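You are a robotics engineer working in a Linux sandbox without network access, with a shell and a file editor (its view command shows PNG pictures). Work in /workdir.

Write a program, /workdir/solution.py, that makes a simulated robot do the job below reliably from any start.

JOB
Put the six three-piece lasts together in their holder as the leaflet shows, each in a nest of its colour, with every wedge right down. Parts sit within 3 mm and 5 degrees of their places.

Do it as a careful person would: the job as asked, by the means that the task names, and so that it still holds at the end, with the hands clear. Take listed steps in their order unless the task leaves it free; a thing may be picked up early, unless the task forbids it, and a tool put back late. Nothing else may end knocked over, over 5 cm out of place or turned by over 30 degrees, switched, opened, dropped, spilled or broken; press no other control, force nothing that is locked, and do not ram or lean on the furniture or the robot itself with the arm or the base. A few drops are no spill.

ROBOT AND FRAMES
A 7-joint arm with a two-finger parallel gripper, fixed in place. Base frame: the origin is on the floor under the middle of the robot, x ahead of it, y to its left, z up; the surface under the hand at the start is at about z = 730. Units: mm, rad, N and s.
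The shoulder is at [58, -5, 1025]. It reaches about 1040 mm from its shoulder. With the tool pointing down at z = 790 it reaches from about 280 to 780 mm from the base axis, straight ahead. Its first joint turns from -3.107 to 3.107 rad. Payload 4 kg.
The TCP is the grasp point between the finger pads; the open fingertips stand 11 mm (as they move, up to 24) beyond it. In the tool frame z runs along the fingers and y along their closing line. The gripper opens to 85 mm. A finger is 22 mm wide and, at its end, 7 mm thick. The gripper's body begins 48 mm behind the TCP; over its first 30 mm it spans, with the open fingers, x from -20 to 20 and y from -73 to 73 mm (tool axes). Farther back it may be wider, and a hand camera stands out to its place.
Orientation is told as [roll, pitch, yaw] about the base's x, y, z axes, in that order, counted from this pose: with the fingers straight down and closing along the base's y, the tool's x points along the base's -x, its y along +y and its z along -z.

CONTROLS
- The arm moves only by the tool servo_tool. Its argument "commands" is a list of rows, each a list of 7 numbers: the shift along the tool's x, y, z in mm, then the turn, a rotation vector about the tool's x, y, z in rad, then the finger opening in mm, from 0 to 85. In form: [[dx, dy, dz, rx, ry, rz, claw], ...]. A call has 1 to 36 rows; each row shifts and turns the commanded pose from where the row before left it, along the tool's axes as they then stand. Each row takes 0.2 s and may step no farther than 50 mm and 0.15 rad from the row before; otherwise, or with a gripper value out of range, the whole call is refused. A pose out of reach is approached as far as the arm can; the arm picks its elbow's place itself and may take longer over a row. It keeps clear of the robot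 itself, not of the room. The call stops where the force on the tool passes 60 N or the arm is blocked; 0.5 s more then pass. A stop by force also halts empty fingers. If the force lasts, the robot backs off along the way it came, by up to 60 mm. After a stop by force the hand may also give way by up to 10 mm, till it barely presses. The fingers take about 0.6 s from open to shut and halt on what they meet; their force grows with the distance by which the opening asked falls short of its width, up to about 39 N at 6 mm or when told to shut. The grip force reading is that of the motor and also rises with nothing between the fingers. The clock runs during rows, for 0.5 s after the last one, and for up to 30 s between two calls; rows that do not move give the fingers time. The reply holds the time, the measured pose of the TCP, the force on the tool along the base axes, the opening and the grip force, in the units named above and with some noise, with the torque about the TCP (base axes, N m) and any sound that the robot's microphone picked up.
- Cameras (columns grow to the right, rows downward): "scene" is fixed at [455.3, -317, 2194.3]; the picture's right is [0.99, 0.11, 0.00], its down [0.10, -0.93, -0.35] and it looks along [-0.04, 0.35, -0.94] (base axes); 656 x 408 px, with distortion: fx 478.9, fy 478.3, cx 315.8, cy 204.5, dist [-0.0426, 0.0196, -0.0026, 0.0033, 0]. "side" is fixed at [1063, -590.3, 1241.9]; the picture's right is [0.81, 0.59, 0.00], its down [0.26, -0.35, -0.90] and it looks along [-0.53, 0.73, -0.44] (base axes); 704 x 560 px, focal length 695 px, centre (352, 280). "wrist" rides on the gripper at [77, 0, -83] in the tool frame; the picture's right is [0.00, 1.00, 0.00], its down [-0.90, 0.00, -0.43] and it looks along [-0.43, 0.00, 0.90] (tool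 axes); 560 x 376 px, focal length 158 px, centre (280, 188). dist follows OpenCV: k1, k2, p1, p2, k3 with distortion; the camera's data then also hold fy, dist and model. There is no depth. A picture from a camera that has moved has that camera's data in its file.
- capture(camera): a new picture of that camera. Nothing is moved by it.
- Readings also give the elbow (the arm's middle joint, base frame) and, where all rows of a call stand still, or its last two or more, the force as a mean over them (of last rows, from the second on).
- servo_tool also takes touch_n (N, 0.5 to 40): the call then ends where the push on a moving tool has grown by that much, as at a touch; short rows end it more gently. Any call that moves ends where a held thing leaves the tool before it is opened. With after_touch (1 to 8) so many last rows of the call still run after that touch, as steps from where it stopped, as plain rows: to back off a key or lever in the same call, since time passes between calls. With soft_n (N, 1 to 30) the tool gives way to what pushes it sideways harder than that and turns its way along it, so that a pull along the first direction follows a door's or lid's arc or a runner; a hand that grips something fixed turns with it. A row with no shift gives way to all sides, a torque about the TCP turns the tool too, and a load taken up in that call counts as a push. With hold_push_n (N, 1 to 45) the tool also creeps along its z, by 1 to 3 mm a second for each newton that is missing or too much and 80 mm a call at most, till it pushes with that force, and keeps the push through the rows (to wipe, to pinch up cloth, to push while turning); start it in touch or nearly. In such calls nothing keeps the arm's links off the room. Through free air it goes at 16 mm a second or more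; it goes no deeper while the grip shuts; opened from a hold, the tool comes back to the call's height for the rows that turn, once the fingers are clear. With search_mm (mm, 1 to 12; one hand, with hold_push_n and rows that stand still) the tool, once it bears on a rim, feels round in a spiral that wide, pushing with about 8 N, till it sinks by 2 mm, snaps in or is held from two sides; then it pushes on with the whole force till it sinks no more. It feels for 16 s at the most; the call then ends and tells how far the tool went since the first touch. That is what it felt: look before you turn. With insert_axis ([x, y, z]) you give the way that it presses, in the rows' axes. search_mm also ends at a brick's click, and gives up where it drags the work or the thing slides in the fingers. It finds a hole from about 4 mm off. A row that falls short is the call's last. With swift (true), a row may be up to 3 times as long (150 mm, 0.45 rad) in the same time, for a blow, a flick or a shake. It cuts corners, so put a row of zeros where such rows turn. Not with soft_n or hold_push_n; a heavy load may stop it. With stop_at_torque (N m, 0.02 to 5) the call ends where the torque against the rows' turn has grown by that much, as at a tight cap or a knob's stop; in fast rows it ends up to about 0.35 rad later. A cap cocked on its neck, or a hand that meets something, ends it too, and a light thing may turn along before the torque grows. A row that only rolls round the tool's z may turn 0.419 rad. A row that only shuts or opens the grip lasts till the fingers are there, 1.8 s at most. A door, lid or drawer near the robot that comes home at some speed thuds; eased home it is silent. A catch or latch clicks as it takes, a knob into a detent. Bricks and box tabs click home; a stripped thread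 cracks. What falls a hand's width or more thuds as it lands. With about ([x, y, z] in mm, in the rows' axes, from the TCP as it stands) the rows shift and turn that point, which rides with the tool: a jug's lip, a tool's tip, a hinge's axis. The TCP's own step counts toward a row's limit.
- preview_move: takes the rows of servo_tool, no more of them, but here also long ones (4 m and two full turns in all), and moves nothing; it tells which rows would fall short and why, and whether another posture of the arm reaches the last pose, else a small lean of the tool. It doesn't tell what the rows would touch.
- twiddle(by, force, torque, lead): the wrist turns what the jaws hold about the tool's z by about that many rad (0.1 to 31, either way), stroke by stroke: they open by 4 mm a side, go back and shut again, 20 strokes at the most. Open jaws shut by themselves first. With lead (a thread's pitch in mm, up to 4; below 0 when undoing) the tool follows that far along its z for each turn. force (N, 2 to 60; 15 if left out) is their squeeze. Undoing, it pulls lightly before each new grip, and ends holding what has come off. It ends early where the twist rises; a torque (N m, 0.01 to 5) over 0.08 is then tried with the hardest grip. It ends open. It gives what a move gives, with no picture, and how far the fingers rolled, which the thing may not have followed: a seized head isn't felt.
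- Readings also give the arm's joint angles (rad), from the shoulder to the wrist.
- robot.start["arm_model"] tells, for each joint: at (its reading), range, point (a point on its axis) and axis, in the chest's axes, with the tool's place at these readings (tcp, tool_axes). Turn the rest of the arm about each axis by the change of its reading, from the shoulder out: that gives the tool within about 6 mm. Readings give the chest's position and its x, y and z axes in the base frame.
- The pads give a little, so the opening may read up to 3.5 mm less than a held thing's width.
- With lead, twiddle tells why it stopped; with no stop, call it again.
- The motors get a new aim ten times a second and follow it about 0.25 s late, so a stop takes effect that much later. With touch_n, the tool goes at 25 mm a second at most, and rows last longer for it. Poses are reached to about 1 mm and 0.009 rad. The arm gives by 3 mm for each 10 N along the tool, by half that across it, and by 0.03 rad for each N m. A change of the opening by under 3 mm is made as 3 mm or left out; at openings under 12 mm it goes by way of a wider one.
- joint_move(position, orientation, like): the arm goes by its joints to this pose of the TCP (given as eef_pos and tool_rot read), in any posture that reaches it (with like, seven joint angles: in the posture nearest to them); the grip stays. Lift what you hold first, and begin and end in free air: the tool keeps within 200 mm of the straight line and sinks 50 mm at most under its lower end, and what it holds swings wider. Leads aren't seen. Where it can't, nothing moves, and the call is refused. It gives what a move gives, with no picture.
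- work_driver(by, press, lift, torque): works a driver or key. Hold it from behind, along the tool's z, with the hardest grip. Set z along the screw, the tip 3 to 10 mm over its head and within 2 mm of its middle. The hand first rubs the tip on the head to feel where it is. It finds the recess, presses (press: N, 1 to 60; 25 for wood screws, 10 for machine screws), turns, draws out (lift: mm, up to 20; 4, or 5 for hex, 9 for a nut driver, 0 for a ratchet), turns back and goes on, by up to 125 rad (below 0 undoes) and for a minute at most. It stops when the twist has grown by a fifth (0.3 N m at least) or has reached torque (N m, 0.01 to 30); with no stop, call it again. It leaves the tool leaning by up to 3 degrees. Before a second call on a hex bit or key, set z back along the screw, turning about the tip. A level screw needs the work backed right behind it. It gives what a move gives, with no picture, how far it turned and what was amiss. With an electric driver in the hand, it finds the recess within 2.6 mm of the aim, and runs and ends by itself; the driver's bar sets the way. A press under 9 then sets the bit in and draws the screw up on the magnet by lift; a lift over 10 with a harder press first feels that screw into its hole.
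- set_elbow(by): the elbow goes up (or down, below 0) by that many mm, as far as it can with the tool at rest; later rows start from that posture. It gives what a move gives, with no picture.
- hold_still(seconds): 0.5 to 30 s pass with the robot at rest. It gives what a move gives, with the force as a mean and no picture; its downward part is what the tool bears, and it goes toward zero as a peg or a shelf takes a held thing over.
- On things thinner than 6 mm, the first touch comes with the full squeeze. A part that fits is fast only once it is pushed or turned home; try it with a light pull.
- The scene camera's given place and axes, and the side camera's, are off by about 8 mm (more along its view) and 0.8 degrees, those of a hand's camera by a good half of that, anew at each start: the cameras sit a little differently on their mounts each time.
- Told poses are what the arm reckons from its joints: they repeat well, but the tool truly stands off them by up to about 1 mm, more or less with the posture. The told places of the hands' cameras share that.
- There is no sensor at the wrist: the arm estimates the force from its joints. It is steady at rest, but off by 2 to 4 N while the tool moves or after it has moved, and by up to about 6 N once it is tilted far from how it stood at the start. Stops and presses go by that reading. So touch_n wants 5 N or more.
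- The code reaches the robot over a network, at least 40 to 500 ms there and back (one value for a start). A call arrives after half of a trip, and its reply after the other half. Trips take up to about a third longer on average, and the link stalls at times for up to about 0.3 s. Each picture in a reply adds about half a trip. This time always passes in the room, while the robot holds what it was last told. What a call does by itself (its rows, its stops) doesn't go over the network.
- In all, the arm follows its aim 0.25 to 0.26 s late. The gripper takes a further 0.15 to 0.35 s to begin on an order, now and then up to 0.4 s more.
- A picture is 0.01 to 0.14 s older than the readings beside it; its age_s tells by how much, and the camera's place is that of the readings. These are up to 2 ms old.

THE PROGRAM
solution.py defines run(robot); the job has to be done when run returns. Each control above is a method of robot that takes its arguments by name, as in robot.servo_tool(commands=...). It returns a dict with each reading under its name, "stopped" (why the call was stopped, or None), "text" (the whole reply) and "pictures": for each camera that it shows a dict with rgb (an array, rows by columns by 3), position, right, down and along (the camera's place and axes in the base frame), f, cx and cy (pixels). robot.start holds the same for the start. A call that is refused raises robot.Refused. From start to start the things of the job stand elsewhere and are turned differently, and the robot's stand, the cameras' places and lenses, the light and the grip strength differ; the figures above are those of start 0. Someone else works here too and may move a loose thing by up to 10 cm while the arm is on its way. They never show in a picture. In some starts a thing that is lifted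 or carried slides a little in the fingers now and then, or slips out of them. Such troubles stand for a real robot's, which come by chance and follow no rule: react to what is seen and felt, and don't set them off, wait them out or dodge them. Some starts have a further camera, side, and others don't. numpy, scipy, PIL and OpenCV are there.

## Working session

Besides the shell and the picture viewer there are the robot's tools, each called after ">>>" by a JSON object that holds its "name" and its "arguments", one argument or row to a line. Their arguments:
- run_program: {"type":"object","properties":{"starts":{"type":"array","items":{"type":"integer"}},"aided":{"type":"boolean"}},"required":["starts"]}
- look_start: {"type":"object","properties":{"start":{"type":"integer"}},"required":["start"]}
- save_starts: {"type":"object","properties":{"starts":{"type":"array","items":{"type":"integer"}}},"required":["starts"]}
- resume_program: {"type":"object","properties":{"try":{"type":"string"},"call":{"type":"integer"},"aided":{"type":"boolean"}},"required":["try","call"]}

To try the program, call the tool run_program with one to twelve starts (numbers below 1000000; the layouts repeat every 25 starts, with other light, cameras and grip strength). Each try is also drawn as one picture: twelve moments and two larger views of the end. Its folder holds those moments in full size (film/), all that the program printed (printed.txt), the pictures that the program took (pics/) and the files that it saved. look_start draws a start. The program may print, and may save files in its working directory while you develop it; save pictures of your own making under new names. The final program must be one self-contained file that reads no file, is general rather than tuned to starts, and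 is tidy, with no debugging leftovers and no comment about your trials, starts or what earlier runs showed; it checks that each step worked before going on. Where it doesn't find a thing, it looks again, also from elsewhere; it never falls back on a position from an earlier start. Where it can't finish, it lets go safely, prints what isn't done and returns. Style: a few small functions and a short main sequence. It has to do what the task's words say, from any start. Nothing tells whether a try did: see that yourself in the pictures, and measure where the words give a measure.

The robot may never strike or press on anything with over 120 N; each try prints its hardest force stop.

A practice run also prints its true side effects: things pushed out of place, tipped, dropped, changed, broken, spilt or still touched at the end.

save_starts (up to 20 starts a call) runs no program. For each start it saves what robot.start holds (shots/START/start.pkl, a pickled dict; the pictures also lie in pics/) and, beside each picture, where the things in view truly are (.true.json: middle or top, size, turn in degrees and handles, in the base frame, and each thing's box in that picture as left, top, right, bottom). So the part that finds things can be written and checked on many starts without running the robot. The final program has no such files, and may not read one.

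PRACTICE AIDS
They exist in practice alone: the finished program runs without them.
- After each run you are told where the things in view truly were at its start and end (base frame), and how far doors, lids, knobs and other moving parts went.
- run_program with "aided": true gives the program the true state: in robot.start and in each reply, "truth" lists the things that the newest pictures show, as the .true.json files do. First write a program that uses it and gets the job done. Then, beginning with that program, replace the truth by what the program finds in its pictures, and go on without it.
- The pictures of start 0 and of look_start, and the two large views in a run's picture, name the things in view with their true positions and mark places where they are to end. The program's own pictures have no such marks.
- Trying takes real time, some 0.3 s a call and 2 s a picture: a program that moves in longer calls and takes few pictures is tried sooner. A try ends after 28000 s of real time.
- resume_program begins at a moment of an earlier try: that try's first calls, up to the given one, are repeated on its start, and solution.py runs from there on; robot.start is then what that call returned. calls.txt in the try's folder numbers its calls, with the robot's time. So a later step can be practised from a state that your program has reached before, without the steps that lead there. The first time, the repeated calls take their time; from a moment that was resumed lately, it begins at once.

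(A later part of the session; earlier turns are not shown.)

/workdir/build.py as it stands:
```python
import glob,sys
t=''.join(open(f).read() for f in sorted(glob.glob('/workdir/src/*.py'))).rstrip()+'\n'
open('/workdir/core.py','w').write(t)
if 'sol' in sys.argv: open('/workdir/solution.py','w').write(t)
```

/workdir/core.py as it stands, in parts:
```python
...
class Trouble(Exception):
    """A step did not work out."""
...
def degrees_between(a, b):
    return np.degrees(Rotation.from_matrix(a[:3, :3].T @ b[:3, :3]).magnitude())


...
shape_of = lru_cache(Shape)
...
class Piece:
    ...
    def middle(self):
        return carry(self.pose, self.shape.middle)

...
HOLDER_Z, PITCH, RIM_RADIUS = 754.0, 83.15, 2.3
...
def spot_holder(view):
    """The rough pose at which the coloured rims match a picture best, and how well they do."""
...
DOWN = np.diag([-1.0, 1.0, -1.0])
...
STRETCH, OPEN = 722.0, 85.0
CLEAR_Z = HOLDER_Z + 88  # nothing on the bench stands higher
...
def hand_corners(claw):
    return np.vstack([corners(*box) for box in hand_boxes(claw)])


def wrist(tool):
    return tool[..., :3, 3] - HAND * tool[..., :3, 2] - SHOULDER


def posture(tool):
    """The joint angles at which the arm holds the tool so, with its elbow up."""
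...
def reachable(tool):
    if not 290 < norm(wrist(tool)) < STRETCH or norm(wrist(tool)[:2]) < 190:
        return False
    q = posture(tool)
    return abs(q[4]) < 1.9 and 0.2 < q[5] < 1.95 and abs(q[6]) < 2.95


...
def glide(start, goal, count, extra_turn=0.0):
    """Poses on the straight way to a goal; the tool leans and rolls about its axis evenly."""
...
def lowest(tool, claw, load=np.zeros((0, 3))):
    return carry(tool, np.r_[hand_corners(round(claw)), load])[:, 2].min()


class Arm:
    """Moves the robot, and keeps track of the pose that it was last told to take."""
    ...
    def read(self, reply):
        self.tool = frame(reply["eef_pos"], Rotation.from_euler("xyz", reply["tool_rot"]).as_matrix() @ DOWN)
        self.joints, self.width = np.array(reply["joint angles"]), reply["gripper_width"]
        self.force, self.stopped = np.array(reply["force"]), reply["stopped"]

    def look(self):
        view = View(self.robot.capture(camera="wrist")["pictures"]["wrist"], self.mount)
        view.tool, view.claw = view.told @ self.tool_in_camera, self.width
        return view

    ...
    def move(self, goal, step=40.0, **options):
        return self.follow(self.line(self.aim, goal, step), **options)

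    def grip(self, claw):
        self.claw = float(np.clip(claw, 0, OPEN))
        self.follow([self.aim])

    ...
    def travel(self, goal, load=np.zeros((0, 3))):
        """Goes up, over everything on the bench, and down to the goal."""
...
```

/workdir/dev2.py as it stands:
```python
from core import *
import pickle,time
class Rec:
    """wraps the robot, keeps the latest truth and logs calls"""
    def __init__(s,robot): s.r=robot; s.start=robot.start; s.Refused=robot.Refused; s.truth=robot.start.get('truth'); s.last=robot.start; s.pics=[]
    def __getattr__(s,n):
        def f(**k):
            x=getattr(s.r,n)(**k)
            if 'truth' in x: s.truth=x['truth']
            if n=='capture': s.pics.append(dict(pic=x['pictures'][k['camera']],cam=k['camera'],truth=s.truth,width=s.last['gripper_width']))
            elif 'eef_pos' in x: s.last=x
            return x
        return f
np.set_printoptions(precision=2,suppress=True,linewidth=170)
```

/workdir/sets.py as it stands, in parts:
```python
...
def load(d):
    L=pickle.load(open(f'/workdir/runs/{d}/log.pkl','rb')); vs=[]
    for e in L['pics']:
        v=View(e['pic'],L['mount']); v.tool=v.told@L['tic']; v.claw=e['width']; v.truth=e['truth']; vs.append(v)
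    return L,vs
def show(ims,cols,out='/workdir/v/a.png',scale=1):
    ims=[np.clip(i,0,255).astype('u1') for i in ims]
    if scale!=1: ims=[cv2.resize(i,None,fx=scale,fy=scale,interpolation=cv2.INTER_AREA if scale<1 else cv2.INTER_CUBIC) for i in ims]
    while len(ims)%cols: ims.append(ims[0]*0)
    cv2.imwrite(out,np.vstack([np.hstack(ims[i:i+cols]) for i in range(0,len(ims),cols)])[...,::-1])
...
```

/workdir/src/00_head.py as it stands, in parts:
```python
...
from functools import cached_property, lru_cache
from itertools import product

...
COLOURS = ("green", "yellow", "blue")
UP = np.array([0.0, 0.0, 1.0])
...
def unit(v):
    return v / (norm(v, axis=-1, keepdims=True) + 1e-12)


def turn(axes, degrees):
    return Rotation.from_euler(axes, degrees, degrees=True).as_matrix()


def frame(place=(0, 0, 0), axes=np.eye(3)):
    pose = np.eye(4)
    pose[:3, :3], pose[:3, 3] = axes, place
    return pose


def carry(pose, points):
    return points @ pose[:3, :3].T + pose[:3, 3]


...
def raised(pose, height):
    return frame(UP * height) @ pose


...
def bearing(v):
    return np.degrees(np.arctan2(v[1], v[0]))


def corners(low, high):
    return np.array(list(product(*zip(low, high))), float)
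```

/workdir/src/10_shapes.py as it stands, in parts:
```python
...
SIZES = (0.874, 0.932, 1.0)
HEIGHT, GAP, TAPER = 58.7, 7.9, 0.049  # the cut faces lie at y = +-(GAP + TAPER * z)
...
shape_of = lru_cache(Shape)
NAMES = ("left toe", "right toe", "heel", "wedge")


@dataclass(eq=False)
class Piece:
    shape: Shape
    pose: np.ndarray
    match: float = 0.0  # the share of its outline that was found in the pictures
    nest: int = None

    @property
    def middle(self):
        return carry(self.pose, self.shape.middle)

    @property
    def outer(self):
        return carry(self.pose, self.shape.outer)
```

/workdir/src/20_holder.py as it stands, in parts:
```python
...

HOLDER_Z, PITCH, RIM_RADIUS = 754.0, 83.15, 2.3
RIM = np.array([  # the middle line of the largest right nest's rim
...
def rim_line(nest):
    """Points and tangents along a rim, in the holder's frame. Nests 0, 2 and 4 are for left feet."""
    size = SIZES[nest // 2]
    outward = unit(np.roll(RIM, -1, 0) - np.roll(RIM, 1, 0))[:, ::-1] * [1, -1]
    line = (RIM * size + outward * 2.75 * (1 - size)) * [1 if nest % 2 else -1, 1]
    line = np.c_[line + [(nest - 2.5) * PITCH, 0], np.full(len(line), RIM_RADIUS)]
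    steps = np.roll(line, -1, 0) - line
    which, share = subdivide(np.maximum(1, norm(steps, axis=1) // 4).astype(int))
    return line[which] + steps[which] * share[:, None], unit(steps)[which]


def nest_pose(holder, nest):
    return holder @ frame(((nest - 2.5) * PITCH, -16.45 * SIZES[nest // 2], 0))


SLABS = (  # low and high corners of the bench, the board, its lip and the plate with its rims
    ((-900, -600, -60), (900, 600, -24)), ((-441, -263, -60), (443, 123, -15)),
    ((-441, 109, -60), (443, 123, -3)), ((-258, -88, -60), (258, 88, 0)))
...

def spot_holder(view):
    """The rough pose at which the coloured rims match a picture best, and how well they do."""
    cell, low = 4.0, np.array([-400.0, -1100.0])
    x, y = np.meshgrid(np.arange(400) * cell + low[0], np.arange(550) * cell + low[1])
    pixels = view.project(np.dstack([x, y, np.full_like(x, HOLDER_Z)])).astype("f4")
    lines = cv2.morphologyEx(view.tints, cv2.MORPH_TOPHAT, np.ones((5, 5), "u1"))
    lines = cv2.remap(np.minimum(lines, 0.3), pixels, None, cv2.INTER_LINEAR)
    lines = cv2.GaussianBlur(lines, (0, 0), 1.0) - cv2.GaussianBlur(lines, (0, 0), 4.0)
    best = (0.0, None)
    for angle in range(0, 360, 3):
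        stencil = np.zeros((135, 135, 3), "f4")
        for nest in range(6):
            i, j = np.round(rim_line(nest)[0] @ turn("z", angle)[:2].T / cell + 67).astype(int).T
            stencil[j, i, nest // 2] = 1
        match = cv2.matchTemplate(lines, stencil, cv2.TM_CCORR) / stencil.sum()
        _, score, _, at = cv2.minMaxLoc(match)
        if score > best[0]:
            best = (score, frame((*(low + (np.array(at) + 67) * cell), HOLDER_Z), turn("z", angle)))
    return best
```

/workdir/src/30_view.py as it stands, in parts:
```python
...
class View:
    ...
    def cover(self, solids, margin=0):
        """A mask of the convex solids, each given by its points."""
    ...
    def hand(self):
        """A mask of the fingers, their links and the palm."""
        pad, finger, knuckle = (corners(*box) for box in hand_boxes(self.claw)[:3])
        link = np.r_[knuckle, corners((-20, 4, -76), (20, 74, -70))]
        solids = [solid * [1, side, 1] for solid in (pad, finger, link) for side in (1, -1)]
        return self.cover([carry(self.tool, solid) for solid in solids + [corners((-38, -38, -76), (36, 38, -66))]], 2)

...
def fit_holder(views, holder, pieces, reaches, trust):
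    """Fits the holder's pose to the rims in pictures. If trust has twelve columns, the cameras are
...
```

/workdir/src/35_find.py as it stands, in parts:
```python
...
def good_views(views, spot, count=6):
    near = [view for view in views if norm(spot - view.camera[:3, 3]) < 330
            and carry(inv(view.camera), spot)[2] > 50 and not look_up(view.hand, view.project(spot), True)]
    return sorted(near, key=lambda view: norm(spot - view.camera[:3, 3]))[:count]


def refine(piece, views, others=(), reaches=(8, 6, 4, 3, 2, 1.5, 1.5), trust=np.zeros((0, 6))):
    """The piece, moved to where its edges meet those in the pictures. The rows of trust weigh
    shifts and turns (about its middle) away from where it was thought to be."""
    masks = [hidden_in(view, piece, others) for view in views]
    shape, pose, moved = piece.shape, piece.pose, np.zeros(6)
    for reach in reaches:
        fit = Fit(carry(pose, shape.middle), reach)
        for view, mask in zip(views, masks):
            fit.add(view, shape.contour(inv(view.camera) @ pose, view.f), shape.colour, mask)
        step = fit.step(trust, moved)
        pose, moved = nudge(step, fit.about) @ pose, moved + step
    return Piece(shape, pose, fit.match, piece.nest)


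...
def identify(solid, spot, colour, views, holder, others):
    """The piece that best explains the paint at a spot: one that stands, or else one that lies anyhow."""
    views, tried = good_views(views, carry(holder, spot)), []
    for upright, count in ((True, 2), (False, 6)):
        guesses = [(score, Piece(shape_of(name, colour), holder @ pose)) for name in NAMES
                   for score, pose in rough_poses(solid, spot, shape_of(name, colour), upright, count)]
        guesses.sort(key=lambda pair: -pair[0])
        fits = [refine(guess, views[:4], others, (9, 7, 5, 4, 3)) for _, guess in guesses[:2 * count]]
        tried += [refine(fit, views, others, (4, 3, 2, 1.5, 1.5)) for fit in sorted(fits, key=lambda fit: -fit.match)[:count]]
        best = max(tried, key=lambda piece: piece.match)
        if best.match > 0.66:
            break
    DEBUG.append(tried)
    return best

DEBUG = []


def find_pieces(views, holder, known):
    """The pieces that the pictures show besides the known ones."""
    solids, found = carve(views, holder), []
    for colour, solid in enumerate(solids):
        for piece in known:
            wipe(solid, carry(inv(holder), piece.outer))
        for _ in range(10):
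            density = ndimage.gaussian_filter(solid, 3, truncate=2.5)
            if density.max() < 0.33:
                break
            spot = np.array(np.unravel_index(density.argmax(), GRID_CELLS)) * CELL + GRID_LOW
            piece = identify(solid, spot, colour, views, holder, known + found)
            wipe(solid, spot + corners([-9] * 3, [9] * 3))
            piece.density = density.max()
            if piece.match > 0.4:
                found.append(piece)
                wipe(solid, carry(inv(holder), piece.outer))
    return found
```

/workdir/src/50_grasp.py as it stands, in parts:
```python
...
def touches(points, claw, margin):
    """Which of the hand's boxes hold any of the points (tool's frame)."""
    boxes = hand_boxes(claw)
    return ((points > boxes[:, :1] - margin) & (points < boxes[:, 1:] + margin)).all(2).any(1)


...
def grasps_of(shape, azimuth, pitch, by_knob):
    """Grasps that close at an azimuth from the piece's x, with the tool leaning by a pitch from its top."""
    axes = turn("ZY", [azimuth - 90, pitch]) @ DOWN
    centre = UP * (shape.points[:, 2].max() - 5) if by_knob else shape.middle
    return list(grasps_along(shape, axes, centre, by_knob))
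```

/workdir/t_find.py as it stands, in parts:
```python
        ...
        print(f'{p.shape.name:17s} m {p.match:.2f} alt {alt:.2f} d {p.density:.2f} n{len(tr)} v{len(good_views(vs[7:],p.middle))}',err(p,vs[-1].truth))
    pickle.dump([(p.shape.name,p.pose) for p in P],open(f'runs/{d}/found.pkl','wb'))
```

View /workdir/v/a.png

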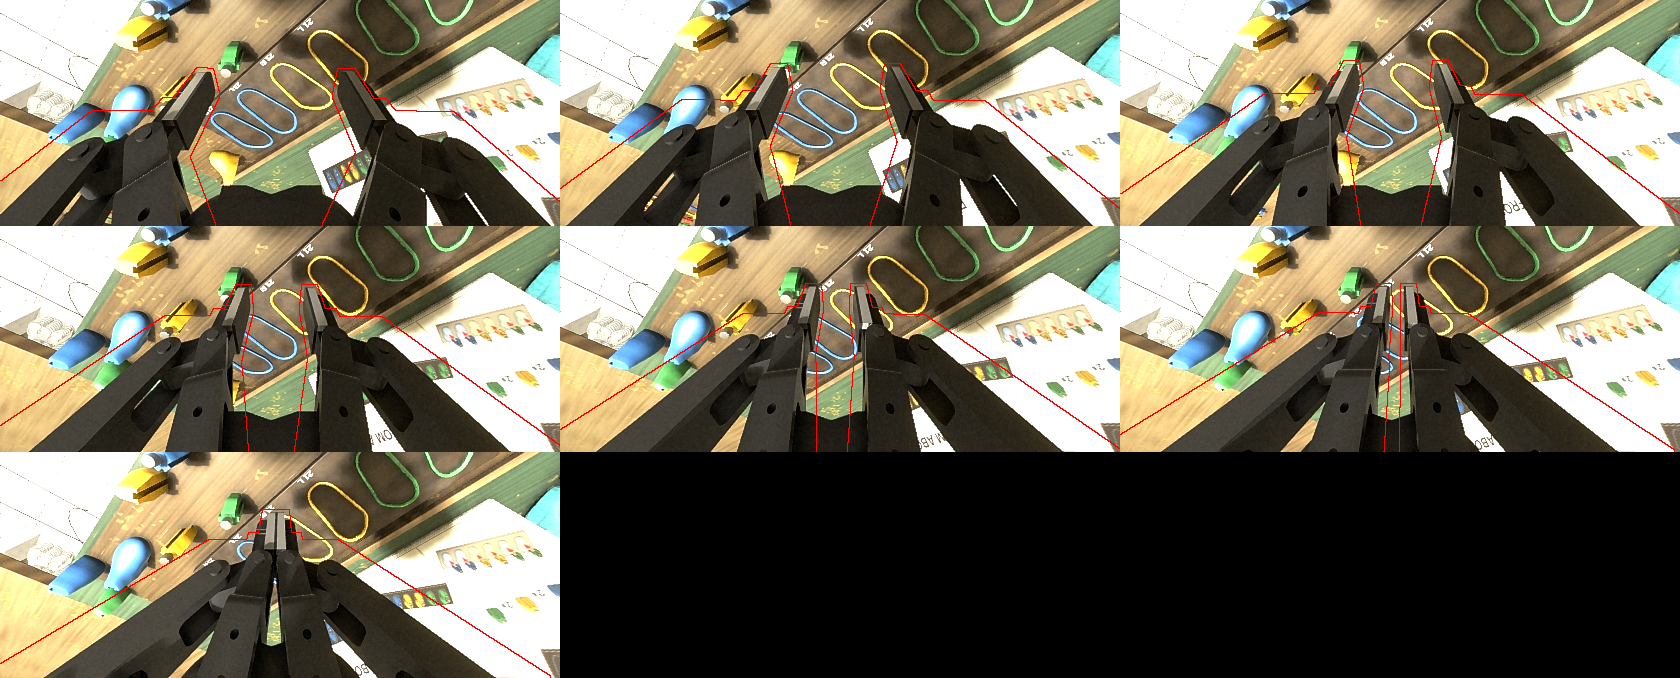

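```bash
cd /workdir && python3 - <<'E'
s=open('src/30_view.py').read()
s=s.replace("corners((-38, -38, -76), (36, 38, -66))","corners((-38, -38, -66), (30, 38, -57))")
open('src/30_view.py','w').write(s)
s=open('src/20_holder.py').read()
s=s.replace("HOLDER_Z, PITCH, RIM_RADIUS = 754.0, 83.15, 2.3","HOLDER_Z, PITCH, RIM_Z, RIM_RADIUS = 754.0, 83.15, 3.2, 2.3").replace("np.full(len(line), RIM_RADIUS)","np.full(len(line), RIM_Z)")
a=s.index('SLABS ='); b=s.index('def spot_holder')
s=s[:a]+'''SLABS = np.array([  # low and high corners of the bench, the board, its lip and the plate
    ((-900, -600, -60), (900, 600, -24)), ((-441, -263, -60), (443, 123, -15)),
    ((-441, 109, -60), (443, 123, -3)), ((-258, -88, -60), (258, 88, 0))])


def floor_z(points, margin=0):
    """The height of what lies under points or within a margin of them, all in the holder's frame."""
    flat = points[..., None, :2]
    within = ((flat > SLABS[:, 0, :2] - margin) & (flat < SLABS[:, 1, :2] + margin)).all(-1)
    return np.where(within, SLABS[:, 1, 2], -60).max(-1)


'''+s[b:]
open('src/20_holder.py','w').write(s)
E
cat >> src/50_grasp.py <<'E'


def backed_off(tool, height):
    """The tool, drawn upward along its pads."""
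    return frame(unit(UP - tool[:3, 1] * tool[2, 1]) * height) @ tool


def lean_of(tool):
    return np.degrees(np.arccos(np.clip(-tool[2, 2], -1, 1)))


class Planner:
    """Finds grasps by which a piece can be taken from among the others and set down where it is wanted."""

    def __init__(self, holder, piece, others):
        self.holder, self.piece, self.shape = holder, piece, piece.shape
        self.points = np.vstack([carry(other.pose, np.r_[other.shape.skin[::3], other.shape.outer]) for other in others]
                                + [np.zeros((1, 3))])
        self.others = cKDTree(self.points)

    def above_floor(self, tool, grasp):
        hand = carry(inv(self.holder) @ tool, np.r_[hand_corners(round(grasp.width)), hand_corners(round(grasp.opening))])
        floor = floor_z(hand, 6)
        before_leaflet = hand[:, 1] < 150 + 0.45 * np.maximum(hand[:, 2] - 26, 0)
        return (before_leaflet & (hand[:, 2] > np.where(floor == 0, 7, floor + 3))).all()

    def can_use(self, pose, grasp):
        tool = pose @ grasp.tool
        if not (self.above_floor(tool, grasp) and reachable(tool)):
            return False
        if norm(wrist(raised(tool, CLEAR_Z - carry(pose, self.shape.outer)[:, 2].min()))) > STRETCH + 3:
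            return False
        near = self.points[self.others.query_ball_point(tool[:3, 3], 330)]
        return not any(touches(carry(inv(backed_off(tool, height)), near), grasp.opening, 2.5).any() for height in (0, 20, 45))

    def options(self, poses, azimuths, pitches, by_knob=False):
        """The grasps that work with the piece at each of the poses, the best first."""
        ways = []
        for azimuth, pitch in product(azimuths, pitches):
            tools = [pose @ frame(self.shape.middle, turn("ZY", [azimuth - 90, pitch]) @ DOWN) for pose in poses]
            if all(lean_of(tool) < 76 and abs(tool[2, 1]) < 0.4 and norm(wrist(tool)) < STRETCH + 40 for tool in tools):
                grasps = (grasp for grasp in grasps_of(self.shape, azimuth, pitch, by_knob)
                          if all(self.above_floor(pose @ grasp.tool, grasp) for pose in poses))
                for grasp in islice(grasps, 0, 9, 4):
                    if all(self.can_use(pose, grasp) for pose in poses):
                        askew = abs((azimuth + 45) % 90 - 45) / 15
                        ways.append((grasp.cost + askew + sum(map(lean_of, tools)) / 10 + 20 * abs(tools[0][2, 1]), grasp))
                        break
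        return sorted(ways, key=lambda way: way[0])

    def into_nest(self, pose, nest):
        """Grasps for setting the piece into its nest: across its width, with the camera over the toe."""
        wedge = self.shape.kind == "wedge"
        azimuths = range(-30, 31, 15) if wedge else [0]
        return self.options([pose, nest_pose(self.holder, nest)], azimuths, range(-20, 41, 5), wedge)

    def free_spots(self):
        """Places on level ground with the most room around them, near the arm."""
        local = np.array(list(product(range(-480, 481, 20), range(-220, 61, 20), [0])), float)
        local[:, 2] = floor_z(local)
        spots = carry(self.holder, local[(floor_z(local, 50) == floor_z(local, -50)) & (local[:, 2] < -10)])
        room = self.others.query(spots + UP * 25)[0]
        merit = np.minimum(room, 95) - np.maximum(np.abs(norm(spots[:, :2], axis=1) - 570) - 80, 0) / 3
        chosen = []
        for k in np.argsort(-merit):
            if room[k] > 52 and len(chosen) < 5 and all(norm(spots[k] - other) > 60 for other in chosen):
                chosen.append(spots[k])
        return chosen

    def via_free_spot(self, nest):
        """A grasp and a pose, standing on a free spot, from which the piece can go on to its nest."""
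        takes = self.options([self.piece.pose], range(0, 360, 10), range(-70, 71, 5) if self.piece.pose[2, 2] > 0.9 else range(-180, 180, 10))
        best = (np.inf, None, None)
        for spot, swing in product(self.free_spots(), (0, 30, -30, 60, -60, 90, -90, 120, -120, 150, -150)):
            axes = turn("z", bearing(spot) - 90 + swing)
            pose = frame(spot - axes @ (self.shape.middle * [1, 1, 0]), axes)
            for cost, grasp in takes[:60]:
                cost += lean_of(pose @ grasp.tool) / 10 + abs(swing) / 60
                if cost < best[0] and self.can_use(pose, grasp):
                    if nest is not None and not self.into_nest(pose, nest):
                        break
                    best = (cost, grasp, pose)
        return best[1:]
E
sed -i 's/from itertools import product/from itertools import islice, product/' src/00_head.py
python3 build.py; cat > t_plan.py <<'E'
from sets import *
import sys
def pieces_of(d):
    return [Piece(shape_of(n.split(' ',1)[1],COLOURS.index(n.split()[0])),T,.8) for n,T in pickle.load(open(f'runs/{d}/found.pkl','rb'))]
def desc(pose,g): t=pose@g.tool; return f'lean {lean_of(t):.0f} w{g.width:.0f} c{g.cost:.1f} q7 {posture(t)[6]:.1f} q6 {posture(t)[5]:.1f}'
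for d in sys.argv[1:]:
    H=pickle.load(open(f'runs/{d}/log.pkl','rb'))['holder']; P=pieces_of(d); print(d)
    for kind in ('toe','heel','wedge'):
        for p in sorted([p for p in P if p.shape.kind==kind],key=lambda p:norm(p.middle[:2])):
            free=[n for n in (2*p.shape.colour,2*p.shape.colour+1) if not any(q.nest==n and q.shape.kind==kind for q in P)]
            if kind=='toe': free=[2*p.shape.colour+('right' in p.shape.name)]
            if not free: continue
            n=free[0]; t=time.time(); pl=Planner(H,p,[q for q in P if q is not p]); w=pl.into_nest(p.pose,n)
            if not w and kind=='wedge': p.pose=p.pose@frame(axes=turn('z',180)); w=pl.into_nest(p.pose,n)
            out=f'{p.shape.name:17s} r{norm(p.middle[:2]):.0f} '
            if w: out+='direct '+desc(p.pose,w[0][1])
            else:
                g,T=pl.via_free_spot(n); out+='NONE' if g is None else 'park '+desc(p.pose,g)+' -> '+desc(T,g)+f' {carry(inv(H),T[:3,3]).round()}'
            print(out,f'{time.time()-t:.1f}s'); p.pose=nest_pose(H,n); p.nest=n
E
export OMP_NUM_THREADS=1 OPENBLAS_NUM_THREADS=1; (python3 t_plan.py 007_start5 > v/o1.txt 2>&1 & python3 t_plan.py 007_start16 > v/o2.txt 2>&1; wait); cat v/o1.txt v/o2.txt
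```

```text
007_start5
yellow right toe  r520 direct lean 1 w52 c4.7 q7 1.2 q6 0.7 0.7s
blue right toe    r676 direct lean 10 w53 c7.2 q7 -0.2 q6 0.7 0.5s
green left toe    r710 direct lean 0 w47 c6.2 q7 0.8 q6 1.2 0.5s
blue left toe     r831 park lean 15 w57 c3.6 q7 2.5 q6 1.0 -> lean 15 w57 c3.6 q7 -0.1 q6 1.1 [-371. -177.  -15.] 13.7s
green right toe   r893 park lean 24 w65 c3.4 q7 -0.1 q6 0.8 -> lean 25 w65 c3.4 q7 -2.3 q6 0.9 [-370. -172.  -15.] 8.1s
yellow left toe   r944 park lean 39 w75 c3.1 q7 -1.0 q6 0.8 -> lean 50 w75 c3.1 q7 -2.6 q6 1.7 [-371. -175.  -15.] 4.6s
yellow heel       r406 direct lean 1 w40 c1.3 q7 0.1 q6 0.4 0.5s
yellow heel       r572 direct lean 1 w40 c1.3 q7 -0.1 q6 0.8 0.1s
green heel        r587 NONE 3.0s
blue heel         r638 park lean 52 w44 c3.4 q7 -2.4 q6 1.7 -> lean 40 w44 c3.4 q7 -0.6 q6 1.0 [-387. -113.  -15.] 4.8s
blue heel         r707 direct lean 0 w43 c1.3 q7 1.4 q6 1.1 0.1s
green heel        r749 direct lean 1 w38 c1.4 q7 0.0 q6 1.3 0.4s
yellow wedge      r461 direct lean 1 w14 c0.9 q7 -2.9 q6 0.6 1.1s
blue wedge        r468 direct lean 1 w14 c0.2 q7 2.6 q6 0.6 0.9s
green wedge       r487 direct lean 1 w14 c0.4 q7 0.1 q6 0.7 1.1s
blue wedge        r512 direct lean 5 w14 c0.4 q7 -2.6 q6 0.9 0.8s
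green wedge       r586 direct lean 1 w14 c0.4 q7 1.7 q6 0.9 1.3s
yellow wedge      r588 direct lean 0 w14 c0.9 q7 0.9 q6 0.9 1.4s
007_start16
yellow right toe  r552 direct lean 0 w52 c4.7 q7 -0.0 q6 0.7 0.6s
green left toe    r617 direct lean 5 w47 c5.2 q7 1.5 q6 0.9 0.6s
blue right toe    r674 direct lean 14 w55 c6.8 q7 0.0 q6 0.6 0.4s
green right toe   r825 direct lean 15 w49 c3.9 q7 2.2 q6 1.2 0.2s
blue left toe     r902 direct lean 35 w52 c2.7 q7 -0.5 q6 0.5 0.3s
yellow left toe   r952 park lean 54 w64 c4.3 q7 -1.7 q6 0.5 -> lean 65 w64 c4.3 q7 -2.7 q6 1.1 [-338.    4.  -15.] 4.8s
yellow heel       r389 direct lean 0 w40 c1.3 q7 -0.9 q6 0.4 0.5s
green heel        r479 direct lean 1 w38 c1.4 q7 0.4 q6 0.6 0.5s
blue heel         r490 direct lean 1 w43 c1.3 q7 -0.1 q6 0.6 0.5s
blue heel         r650 direct lean 5 w43 c1.3 q7 -0.7 q6 0.8 0.1s
yellow heel       r723 direct lean 0 w40 c1.3 q7 2.0 q6 1.1 0.1s
green heel        r973 park lean 35 w35 c3.5 q7 0.1 q6 0.7 -> lean 35 w35 c3.5 q7 2.5 q6 1.0 [-384. -116.  -15.] 4.4s
yellow wedge      r487 direct lean 0 w14 c0.3 q7 -2.7 q6 0.7 1.2s
blue wedge        r499 direct lean 0 w14 c0.2 q7 -1.1 q6 0.7 1.2s
green wedge       r501 direct lean 0 w14 c0.4 q7 -2.9 q6 0.7 0.9s
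blue wedge        r532 direct lean 10 w14 c0.4 q7 -2.5 q6 1.0 0.7s
green wedge       r617 direct lean 0 w14 c0.4 q7 1.8 q6 0.9 1.2s
yellow wedge      r628 direct lean 0 w14 c0.9 q7 -2.4 q6 1.0 1.1s
```

```bash
cd /workdir && python3 - <<'E'
s=open('src/50_grasp.py').read()
s=s.replace('''def lean_of(tool):
    return np.degrees(np.arccos(np.clip(-tool[2, 2], -1, 1)))
''','''def lean_of(tool):
    return np.degrees(np.arccos(np.clip(-tool[2, 2], -1, 1)))


def awkwardness(tool):
    q = np.abs(posture(tool))
    return lean_of(tool) / 10 + 2 * q[4] + 3 * max(q[6] - 2.2, 0) + 20 * abs(tool[2, 1])
''')
s=s.replace("ways.append((grasp.cost + askew + sum(map(lean_of, tools)) / 10 + 20 * abs(tools[0][2, 1]), grasp))","ways.append((grasp.cost + askew + sum(awkwardness(pose @ grasp.tool) for pose in poses), grasp))")
a=s.index('    def via_free_spot')
s=s[:a]+'''    def via_free_spot(self, nest):
        """A grasp and a pose, standing on a free spot, from which the piece can go on to its nest."""
        pose, by_knob = self.piece.pose, self.shape.kind == "wedge" and self.piece.pose[2, 2] > 0.8
        takes = self.options([pose], range(0, 360, 10), range(-70, 71, 5) if pose[2, 2] > 0.9 else range(-180, 180, 10), by_knob)
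        ways = []
        for spot, swing in product(self.free_spots(), range(-150, 151, 30)):
            axes = turn("z", bearing(spot) - 90 + swing)
            stand = frame(spot - axes @ (self.shape.middle * [1, 1, 0]), axes)
            ways += [(cost + abs(swing) / 50 + awkwardness(stand @ grasp.tool), grasp, stand)
                     for cost, grasp in takes[:80] if lean_of(stand @ grasp.tool) < 76]
        usable = (way[1:] for way in sorted(ways, key=lambda way: way[0]) if self.can_use(way[2], way[1]))
        return next((way for way in islice(usable, 25) if nest is None or self.into_nest(way[1], nest)), None)
'''
open('src/50_grasp.py','w').write(s)
s=open('src/10_shapes.py').read()
s=s.replace("    nest: int = None\n","")
open('src/10_shapes.py','w').write(s)
s=open('src/35_find.py').read()
s=s.replace(", piece.nest)",")").replace("    DEBUG.append(tried)\n","").replace("\nDEBUG = []\n\n","\n").replace("            piece.density = density.max()\n","")
s=s.replace("if best.match > 0.66:","if best.match > 0.56:")
open('src/35_find.py','w').write(s)
E
cat > src/60_bench.py <<'E'


# ---------------------------------------------------------------- keeping track of the bench

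def trust(mm, degrees):
    """Weights for a pose that is known to within so much."""
    return np.diag([1 / mm] * 3 + [57.3 / degrees] * 3)


class Bench:
    """What is known of the holder and the pieces, and the looks that keep it up to date."""

    def __init__(self, arm):
        self.arm, self.holder, self.pieces = arm, None, []

    def look_at(self, spots, distance=190, roll=0, side=0):
        views = []
        for tool in (viewpoint(spot, distance, roll, side) for spot in spots):
            if tool is not None:
                self.arm.travel(tool)
                views.append(self.arm.look())
        return views

    def find_holder(self):
        """Finds the holder, and learns from its rims how the hand camera truly sits."""
        for azimuth in (None, 0, 45, -45):
            views = [self.arm.look()] if azimuth is None else self.look_at([turn("z", azimuth) @ [600, 0, HOLDER_Z]], 400)
            score, holder = spot_holder(views[0])
            if score < 0.04:
                continue
            views = self.look_at([holder[:3, 3]], 280)
            holder = spot_holder(views[0])[1]
            for along, roll, side in ((-120, 90, 0), (-120, 0, 30), (0, 0, 30), (0, 0, -30), (120, 0, -30), (120, -90, 0)):
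                views += self.look_at([carry(holder, np.array([along, -10.0, 0]))], 190, roll, side)
            weights = np.diag([0, 0, 8, 4e3, 4e3, 0, 1, 1, 0.6, 400, 400, 400])
            holder, mount, match = fit_holder(views, holder, [], (18, 18, 14, 14, 10, 10, 7, 7, 5, 3, 2, 1.5, 1.5), weights)
            if match > 0.55:
                self.holder, self.arm.mount = holder, mount
                return
        raise Trouble("the holder was not found")

    def others(self, piece):
        return [other for other in self.pieces if other is not piece]

    def anchor(self, view):
        """Moves a view's camera and tool to where the rims show them to be."""
        seen = fit_holder([view], self.holder, self.pieces, (3, 2, 1.5, 1.5), trust(0.7, 0.2))[0]
        view.camera, view.tool = (self.holder @ inv(seen) @ pose for pose in (view.camera, view.tool))
        return view

    def take_stock(self, views):
        """Follows the known pieces in fresh pictures, drops those that are gone, and adds new ones."""
        views = [self.anchor(view) for view in views]
        for piece in list(self.pieces):
            showing = good_views(views, piece.middle)
            if len(showing) >= 3:
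                seen = refine(piece, showing, self.others(piece), (5, 4, 3, 2, 1.5, 1.5), trust(3, 3))
                piece.pose, piece.match = seen.pose, seen.match
                if seen.match < 0.45:
                    self.pieces.remove(piece)
        self.pieces += find_pieces(views, self.holder, self.pieces)

    def inspect(self, spot):
        """Takes stock of what stands round a spot."""
        axes = turn("z", bearing(spot))
        offsets = np.array([(60, 80, 0), (-30, 90, 0), (-30, -90, 0), (60, -80, 0)])
        self.take_stock(self.look_at(np.r_[spot[:2], HOLDER_Z] + offsets @ axes.T))

    def survey(self, shift=0):
        """Takes stock of the whole bench, with a closer look at whatever is in doubt."""
        along = np.linspace(540, -540, 9) + shift
        spots = [(u, v, 0) for k, v in enumerate((50, -90, -230)) for u in along[::(-1) ** k]]
        self.take_stock(self.look_at(carry(self.holder, np.array(spots))))
        for piece in [piece for piece in self.pieces if piece.match < 0.56]:
            if piece in self.pieces:
                self.pieces.remove(piece)
                self.inspect(piece.middle)

    def stranger(self, view, spot):
        """Whether the picture shows paint near a spot that no known piece or rim accounts for."""
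        known = view.hand | view.cover([piece.outer for piece in self.pieces], 5)
        near = view.cover([np.r_[spot[:2], HOLDER_Z] + turn("z", np.arange(0, 360, 30)[:, None])[:, :, 0] * 100])
        on_bench = view.cover([carry(self.holder, corners((-570, -280, -24), (570, 130, -24)))])
        paint = (view.paint.max(2) > 0.6) & near & on_bench & ~known
        size = int(12 * view.f / (view.camera[2, 3] - HOLDER_Z))
        return cv2.erode(paint.astype("u1"), np.ones((size, size), "u1"), borderValue=0).sum() > 20

    def misfit(self, piece, nest):
        """How far a piece is from its place in a nest, as a share of the 3 mm and 5 degrees allowed."""
        place = nest_pose(self.holder, nest)
        angle = degrees_between(piece.pose, place)
        if piece.shape.kind == "wedge":
            angle = min(angle, degrees_between(piece.pose @ ABOUT_FACE, place))
        return max(norm(piece.middle - carry(place, piece.shape.middle)) / 3, angle / 5)

    def occupant(self, kind, nest, slack):
        fitting = (piece for piece in self.pieces if piece.shape is shape_for(kind, nest))
        return next((piece for piece in fitting if self.misfit(piece, nest) < slack), None)
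E
cat > src/70_hands.py <<'E'


# ---------------------------------------------------------------- moving a piece

class Move:
    """Takes one piece by a grasp and sets it down at a target, checking each step."""

    def __init__(self, bench, piece, grasp, target):
        self.bench, self.arm, self.piece, self.grasp, self.target = bench, bench.arm, piece, grasp, target
        self.held = None  # the piece's pose in the tool's frame

    def take(self):
        arm, piece, grasp = self.arm, self.piece, self.grasp
        tool, arm.claw = piece.pose @ grasp.tool, grasp.opening
        rise = piece.outer[:, 2].max() + 22 - lowest(tool, grasp.opening)
        if not arm.travel(backed_off(tool, rise)):
            raise Trouble("the way to it was blocked")
        view = arm.look()
        seen = refine(piece, [view], self.bench.others(piece), (5, 4, 3, 2, 1.5, 1.5), trust(0.8, 0.5))
        NOTE("pre", seen.match, seen.middle - piece.middle, degrees_between(seen.pose, piece.pose), self.bench.stranger(view, piece.middle))
        if seen.match < 0.4 or norm(seen.middle - piece.middle) > 4 or self.bench.stranger(view, piece.middle):
            raise Trouble("things have moved")
        tool = seen.pose @ grasp.tool
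        arm.move(backed_off(tool, rise - 8))
        if not arm.move(tool, 10, touch_n=12):
            arm.move(backed_off(arm.tool, rise))
            raise Trouble("the fingers met something")
        arm.grip(0)
        self.held = inv(arm.tool) @ seen.pose
        self.held[1, 3] = inv(grasp.tool)[1, 3]
        NOTE("grip", arm.width, grasp.width, arm.force)
        if not -8 < arm.width - grasp.width < 4:
            self.let_go()
            raise Trouble("the grip missed")
        arm.move(raised(arm.aim, 35), 12)
        self.check_hold(arm.look())

    def check_hold(self, view):
        """Finds how the piece now sits in the fingers."""
        if self.arm.width < 0.6 * self.grasp.width:
            raise Trouble("it slipped out")
        guess = Piece(self.piece.shape, view.tool @ self.held)
        seen = refine(guess, [view], self.bench.others(self.piece), (6, 6, 4, 4, 3, 2, 1.5, 1.5), trust(1.5, 2))
        d = inv(guess.pose) @ seen.pose
        NOTE("hold", seen.match, (seen.middle - guess.middle) @ view.tool[:3, :3], Rotation.from_matrix(inv(view.tool)[:3, :3] @ seen.pose[:3, :3] @ self.held[:3, :3].T).as_rotvec(degrees=True), self.arm.width)
        self.held, self.piece.pose = inv(view.tool) @ seen.pose, seen.pose

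    def tool_for(self, pose):
        return pose @ inv(self.held)

    def bring(self, height):
        """Carries the piece to a height over its target, and takes a look there."""
        if not self.arm.travel(self.tool_for(raised(self.target, height)), carry(self.held, self.piece.shape.outer)):
            raise Trouble("the way was blocked")
        view = self.arm.look()
        self.piece.pose = view.tool @ self.held
        told = view.tool
        self.check_hold(self.bench.anchor(view))
        NOTE("anchor", (told @ inv(view.tool) @ self.target)[:3, 3] - self.target[:3, 3], degrees_between(told, view.tool))
        return view, told @ inv(view.tool)

    def set_down(self):
        view, correction = self.bring(22)
        target = correction @ self.target
        self.arm.move(self.tool_for(raised(target, 7)), 8)
        self.arm.move(self.tool_for(raised(target, -3)), 1.2, touch_n=6)
        NOTE("down", (inv(target) @ self.arm.tool @ self.held)[:3, 3], degrees_between(target, self.arm.tool @ self.held), self.arm.stopped, self.arm.force)
        self.piece.pose = self.target
        self.let_go()

    def slide_in(self, toe, heel):
        view, correction = self.bring(HEIGHT * SIZES[self.piece.shape.colour] + 14)
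        ends = [refine(end, [view], self.bench.others(end), (2, 1.5, 1.5), trust(0.3, 0.2)) for end in (toe, heel)]
        NOTE("ends", [(e.match, e.middle - o.middle) for e, o in zip(ends, (toe, heel))])
        target = correction @ glide(ends[0].pose, ends[1].pose, 2)[0]
        top = HEIGHT * SIZES[self.piece.shape.colour]
        self.arm.move(self.tool_for(raised(target, top + 4)), 6)
        for height, step, push in ((top - 14, 1.5, 6), (4, 4, 10), (-3, 1.2, 10)):
            through = self.arm.move(self.tool_for(raised(target, height)), step, touch_n=push)
            NOTE("in", (inv(target) @ self.arm.tool @ self.held)[:3, 3], degrees_between(target, self.arm.tool @ self.held), self.arm.stopped, self.arm.force)
            if not through:
                break
        self.piece.pose = self.target
        self.let_go()

    def let_go(self):
        self.arm.grip(min(self.arm.width + 14, max(self.grasp.opening, self.arm.width + 8)))
        self.arm.move(backed_off(self.arm.aim, 55), 15)
E
python3 - <<'E'
s=open('/workdir/src/10_shapes.py').read()
s=s.replace('''NAMES = ("left toe", "right toe", "heel", "wedge")
''','''NAMES = ("left toe", "right toe", "heel", "wedge")
ABOUT_FACE = frame(axes=turn("z", 180))  # a wedge is the same either way round


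def shape_for(kind, nest):
    """Nests 0, 2 and 4 are for left feet."""
    return shape_of(NAMES[nest % 2] if kind == "toe" else kind, nest // 2)
''')
open('/workdir/src/10_shapes.py','w').write(s)
E
cat > src/05_dev.py <<'E'
def NOTE(*a):
    def f(x):
        if isinstance(x, (list, tuple)): return '(' + ' '.join(map(f, x)) + ')'
        if isinstance(x, np.ndarray): return '[' + ' '.join('%.1f' % v for v in x.ravel()) + ']'
        return '%.2f' % x if isinstance(x, (float, np.floating)) else str(x)[:60]
    print('  ', *map(f, a))


E
python3 build.py
cat > solution.py <<'E'
import sys; sys.path.insert(0,'/workdir')
from sets import *
def tr(robot,bench,p):
    c=carry(p.pose,(p.shape.points.min(0)+p.shape.points.max(0))/2); t=min(robot.truth,key=lambda t:norm(c-t['centre']))
    return 'truth-est',np.array(t['centre'])-c,(t['yaw']-bearing(p.pose[:,0])+90)%180-90,'tilt',t['tilt'],t['foot_top_z']
def run(robot):
    robot=Rec(robot); arm=Arm(robot); bench=Bench(arm)
    try:
        bench.find_holder(); bench.survey(); print(len(bench.pieces),[round(p.match,2) for p in bench.pieces])
        for nest in (1,4):
          for kind in ('toe','heel','wedge'):
            for p in sorted([p for p in bench.pieces if p.shape is shape_for(kind,nest)],key=lambda p:norm(p.middle[:2])):
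                if kind=='wedge' and p.pose[:2,1]@p.middle[:2]<0: p.pose=p.pose@ABOUT_FACE
                pl=Planner(bench.holder,p,bench.others(p)); w=pl.into_nest(p.pose,nest); T=nest_pose(bench.holder,nest)
                if not w:
                    g,S=pl.via_free_spot(nest); print('park',p.shape.name,lean_of(p.pose@g.tool)); m=Move(bench,p,g,S); m.take(); m.set_down(); bench.inspect(p.middle)
                    NOTE('parked',p.match,(inv(S)@p.pose)[:3,3],degrees_between(S,p.pose),*tr(robot,bench,p))
                    w=Planner(bench.holder,p,bench.others(p)).into_nest(p.pose,nest)
                print(p.shape.name,round(lean_of(p.pose@w[0][1].tool)),robot.last['time'],len(robot.pics))
                m=Move(bench,p,w[0][1],T); m.take()
                if kind=='wedge': m.slide_in(bench.occupant('toe',nest,2),bench.occupant('heel',nest,2))
                else: m.set_down()
                bench.inspect(T[:3,3])
                for q in bench.pieces:
                    if bench.misfit(q,nest)<4: NOTE('seated',q.shape.kind,q.match,(q.middle-carry(T,q.shape.middle))@T[:3,:3],Rotation.from_matrix((inv(T)@q.pose)[:3,:3]).as_rotvec(degrees=True),*tr(robot,bench,q))
                break
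    finally:
        pickle.dump(dict(pics=robot.pics,holder=bench.holder,mount=arm.mount,tic=arm.tool_in_camera),open('log.pkl','wb'))
E
```

```text
(no output)
```

>>> {"name": "run_program", "arguments": {
  "starts": [10],
  "aided": true
}}

```text
start 10: the program ran to its end; ended at 299 s after 200 calls; force stops 0; side effects: none; picture: runs/008_start10/film.png
truly, at the start (base frame, mm): left last toe middle [44.0, 529.0, 756.0], turned 134.0 degrees; last heel middle [835.0, -54.0, 756.0], turned 130.0 degrees; last wedge middle [495.0, 184.0, 772.0], turned -45.0 degrees; right last toe middle [793.0, -146.0, 756.0], turned -73.0 degrees; last heel middle [165.0, 491.0, 765.0], turned 1.0 degrees; last wedge middle [304.0, 345.0, 772.0], turned 19.0 degrees; left last toe middle [916.0, 12.0, 758.0], turned 139.0 degrees; last heel middle [221.0, 387.0, 767.0], turned 177.0 degrees; last wedge middle [368.0, 219.0, 774.0], turned -50.0 degrees; right last toe middle [247.0, 658.0, 767.0], turned 75.0 degrees; last heel middle [738.0, -196.0, 748.0], turned 54.0 degrees; last wedge middle [517.0, 111.0, 774.0], turned -45.0 degrees; left last toe middle [620.0, -35.0, 769.0], turned 113.0 degrees; last heel middle [201.0, 581.0, 769.0], turned 47.0 degrees; last wedge middle [424.0, 163.0, 776.0], turned -41.0 degrees; right last toe middle [265.0, 525.0, 769.0], turned -158.0 degrees
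truly, at the end (base frame, mm): left last toe middle [44.0, 529.0, 756.0], turned 134.0 degrees; last heel middle [835.0, -54.0, 756.0], turned 130.0 degrees; last wedge middle [495.0, 184.0, 772.0], turned -45.0 degrees; right last toe middle [479.0, 451.0, 781.0], turned -42.0 degrees; last heel middle [430.0, 401.0, 781.0], turned -54.0 degrees; last wedge middle [453.0, 421.0, 788.0], turned -42.0 degrees; left last toe middle [916.0, 12.0, 758.0], turned 139.0 degrees; last heel middle [221.0, 387.0, 767.0], turned 177.0 degrees; last wedge middle [368.0, 219.0, 774.0], turned -50.0 degrees; right last toe middle [247.0, 658.0, 767.0], turned 75.0 degrees; last heel middle [738.0, -196.0, 748.0], turned 54.0 degrees; last wedge middle [517.0, 111.0, 774.0], turned -45.0 degrees; left last toe middle [660.0, 276.0, 785.0], turned -43.0 degrees; last heel middle [201.0, 581.0, 769.0], turned 47.0 degrees; last wedge middle [628.0, 243.0, 830.0], turned -44.0 degrees; right last toe middle [265.0, 525.0, 769.0], turned -158.0 degrees
1.0 1.6]
   seated toe 0.56 [0.9 0.1 0.7] [0.2 -0.3 0.3] truth-est [-1.0 0.9 -0.0] -0.22 tilt 0 (755.00 807.00)
   seated heel 0.58 [1.7 1.3 0.4] [-0.6 -0.9 -0.5] truth-est [-0.7 0.7 0.3] -0.39 tilt 0 (755.00 807.00)
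green wedge 1 154.6 49
   pre 0.67 [0.7 -0.3 0.2] 0.27 False
   grip 14.80 13.81 [0.4 1.0 1.6]
   hold 0.80 [-0.4 -1.1 0.6] [-0.4 -0.6 0.5] 14.80
   hold 0.47 [0.0 -0.1 0.2] [0.2 0.3 -0.0] 14.80
   anchor [0.2 -0.4 0.4] 0.10
   ends ((0.58 [0.1 -0.1 0.0]) (0.04 [-0.0 0.0 -0.0]))
   in [0.1 -0.5 38.4] 0.32 None [-1.9 -1.0 3.0]
   in [0.0 0.0 6.5] 0.33 None [-1.9 0.5 5.3]
   in [-0.2 -0.1 -1.2] 0.23 None [-2.4 -0.6 7.3]
   seated toe 0.66 [0.2 2.2 0.9] [0.3 -0.6 3.6] truth-est [-0.7 0.7 -0.2] -0.47 tilt 0 (755.00 807.00)
   seated heel 0.62 [0.8 -2.0 0.9] [-0.5 -1.8 -5.3] truth-est [-1.6 1.3 -0.2] -2.63 tilt 0 (755.00 807.00)
   seated wedge 0.65 [1.5 1.8 0.8] [0.9 -0.6 2.6] truth-est [-0.5 0.8 0.0] 0.56 tilt 1 (755.00 821.00)
blue left toe 1 192.6 56
   pre 0.92 [-0.3 -0.0 -0.1] 0.13 False
   grip 53.20 53.16 [0.9 0.7 0.8]
   hold 0.86 [-0.8 -2.0 0.4] [-0.3 1.3 -0.3] 53.20
   hold 0.82 [0.5 0.2 -0.4] [-0.3 -0.4 -0.4] 53.20
   anchor [0.2 0.6 0.1] 0.19
   down [-1.0 0.7 0.9] 0.42 None [-0.6 0.2 4.4]
   seated toe 0.63 [1.3 1.0 0.6] [0.4 -0.3 0.1] truth-est [-1.2 1.4 0.3] 0.00 tilt 0 (755.00 814.00)
blue heel 0 235.1 63
   pre 0.78 [0.0 0.3 -0.2] 0.13 False
   grip 43.10 43.39 [0.7 0.4 1.2]
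   hold 0.93 [0.3 -1.2 0.5] [-0.2 1.0 0.1] 43.10
   hold 0.90 [-0.0 -0.1 0.0] [-0.0 -0.1 0.3] 43.10
   anchor [0.2 0.6 0.0] 0.15
   down [0.1 0.8 0.6] 0.29 stopped in row 9: the force on the tool changed by as much a [-0.4 0.2 1.2]
   seated toe 0.63 [1.3 0.9 0.9] [0.4 -0.1 -0.0] truth-est [-1.2 1.4 0.1] 0.14 tilt 0 (755.00 814.00)
   seated heel 0.66 [2.3 1.6 0.4] [-0.4 -0.4 0.0] truth-est [51.7 54.8 0.6] 0.11 tilt 0 (755.00 814.00)
blue wedge 1 267.7 70
   pre 0.80 [-0.3 0.3 -0.2] 0.24 False
   grip 14.80 13.57 [-0.2 0.5 0.3]
   hold 0.94 [-1.0 -1.2 0.5] [-0.3 -1.3 0.1] 14.80
   hold 0.69 [-0.1 0.0 -0.2] [0.1 -0.4 -0.1] 14.80
   anchor [0.1 0.5 0.7] 0.16
   ends ((0.45 [0.0 0.0 0.0]) (0.07 [-0.0 -0.0 -0.0]))
   in [-0.6 0.5 44.4] 0.25 None [-0.2 0.0 -0.3]
   in [-0.2 0.8 40.3] 0.18 stopped in row 5: the force on the tool changed by as much a [0.0 0.8 -1.4]
   seated toe 0.53 [1.5 2.4 0.3] [1.0 1.0 0.5] truth-est [-1.3 1.7 0.6] 1.59 tilt 0 (755.00 814.00)
   seated heel 0.65 [2.5 1.6 0.4] [-1.6 -1.1 0.5] truth-est [20.5 22.9 45.5] 0.57 tilt 1 (793.00 867.00)
```

```bash
cd /workdir; head -22 runs/008_start10/printed.txt; python3 - <<'E'
from sets import *
L,vs=load('008_start10'); print(len(vs))
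show([vs[i].rgb for i in (49,50,51,52,53,55,57,58,65,72,73,76)],3)
E
```

```text
18 [np.float64(0.64), np.float64(0.62), np.float64(0.69), np.float64(0.74), np.float64(0.62), np.float64(0.61), np.float64(0.71), np.float64(0.78), np.float64(0.77), np.float64(0.77), np.float64(0.76), np.float64(0.72), np.float64(0.75), np.float64(0.75), np.float64(0.79), np.float64(0.78), np.float64(0.74), np.float64(0.78)]
green right toe 11 78.0 35
   pre 0.70 [0.3 0.3 -0.2] 0.19 False
   grip 47.90 48.68 [-0.7 0.5 3.6]
   hold 0.74 [-1.0 -0.7 0.5] [0.3 0.6 0.2] 47.90
   hold 0.74 [0.3 -0.2 0.1] [0.2 0.7 -0.2] 47.90
   anchor [0.3 -0.3 0.3] 0.10
   down [-0.9 0.1 1.2] 0.19 stopped in row 9: the force on the tool changed by as much a [-0.9 0.1 2.3]
   seated toe 0.56 [0.9 0.1 0.8] [0.3 -0.2 0.3] truth-est [-1.0 1.0 -0.1] -0.16 tilt 0 (755.00 807.00)
green heel 0 120.4 42
   pre 0.65 [-0.3 -0.2 -0.1] 0.20 False
   grip 37.50 37.90 [-0.4 0.4 1.3]
   hold 0.59 [-0.8 -1.4 0.5] [-0.4 0.9 1.1] 37.50
   hold 0.49 [0.1 0.1 -0.1] [-0.2 -0.0 -0.3] 37.50
   anchor [0.2 -0.3 0.1] 0.18
   down [-0.4 -0.1 0.3] 0.05 stopped in row 9: the force on the tool changed by as much a [-0.1 1.0 1.6]
   seated toe 0.56 [0.9 0.1 0.7] [0.2 -0.3 0.3] truth-est [-1.0 0.9 -0.0] -0.22 tilt 0 (755.00 807.00)
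   seated heel 0.58 [1.7 1.3 0.4] [-0.6 -0.9 -0.5] truth-est [-0.7 0.7 0.3] -0.39 tilt 0 (755.00 807.00)
green wedge 1 154.6 49
   pre 0.67 [0.7 -0.3 0.2] 0.27 False
   grip 14.80 13.81 [0.4 1.0 1.6]
   hold 0.80 [-0.4 -1.1 0.6] [-0.4 -0.6 0.5] 14.80
77
```

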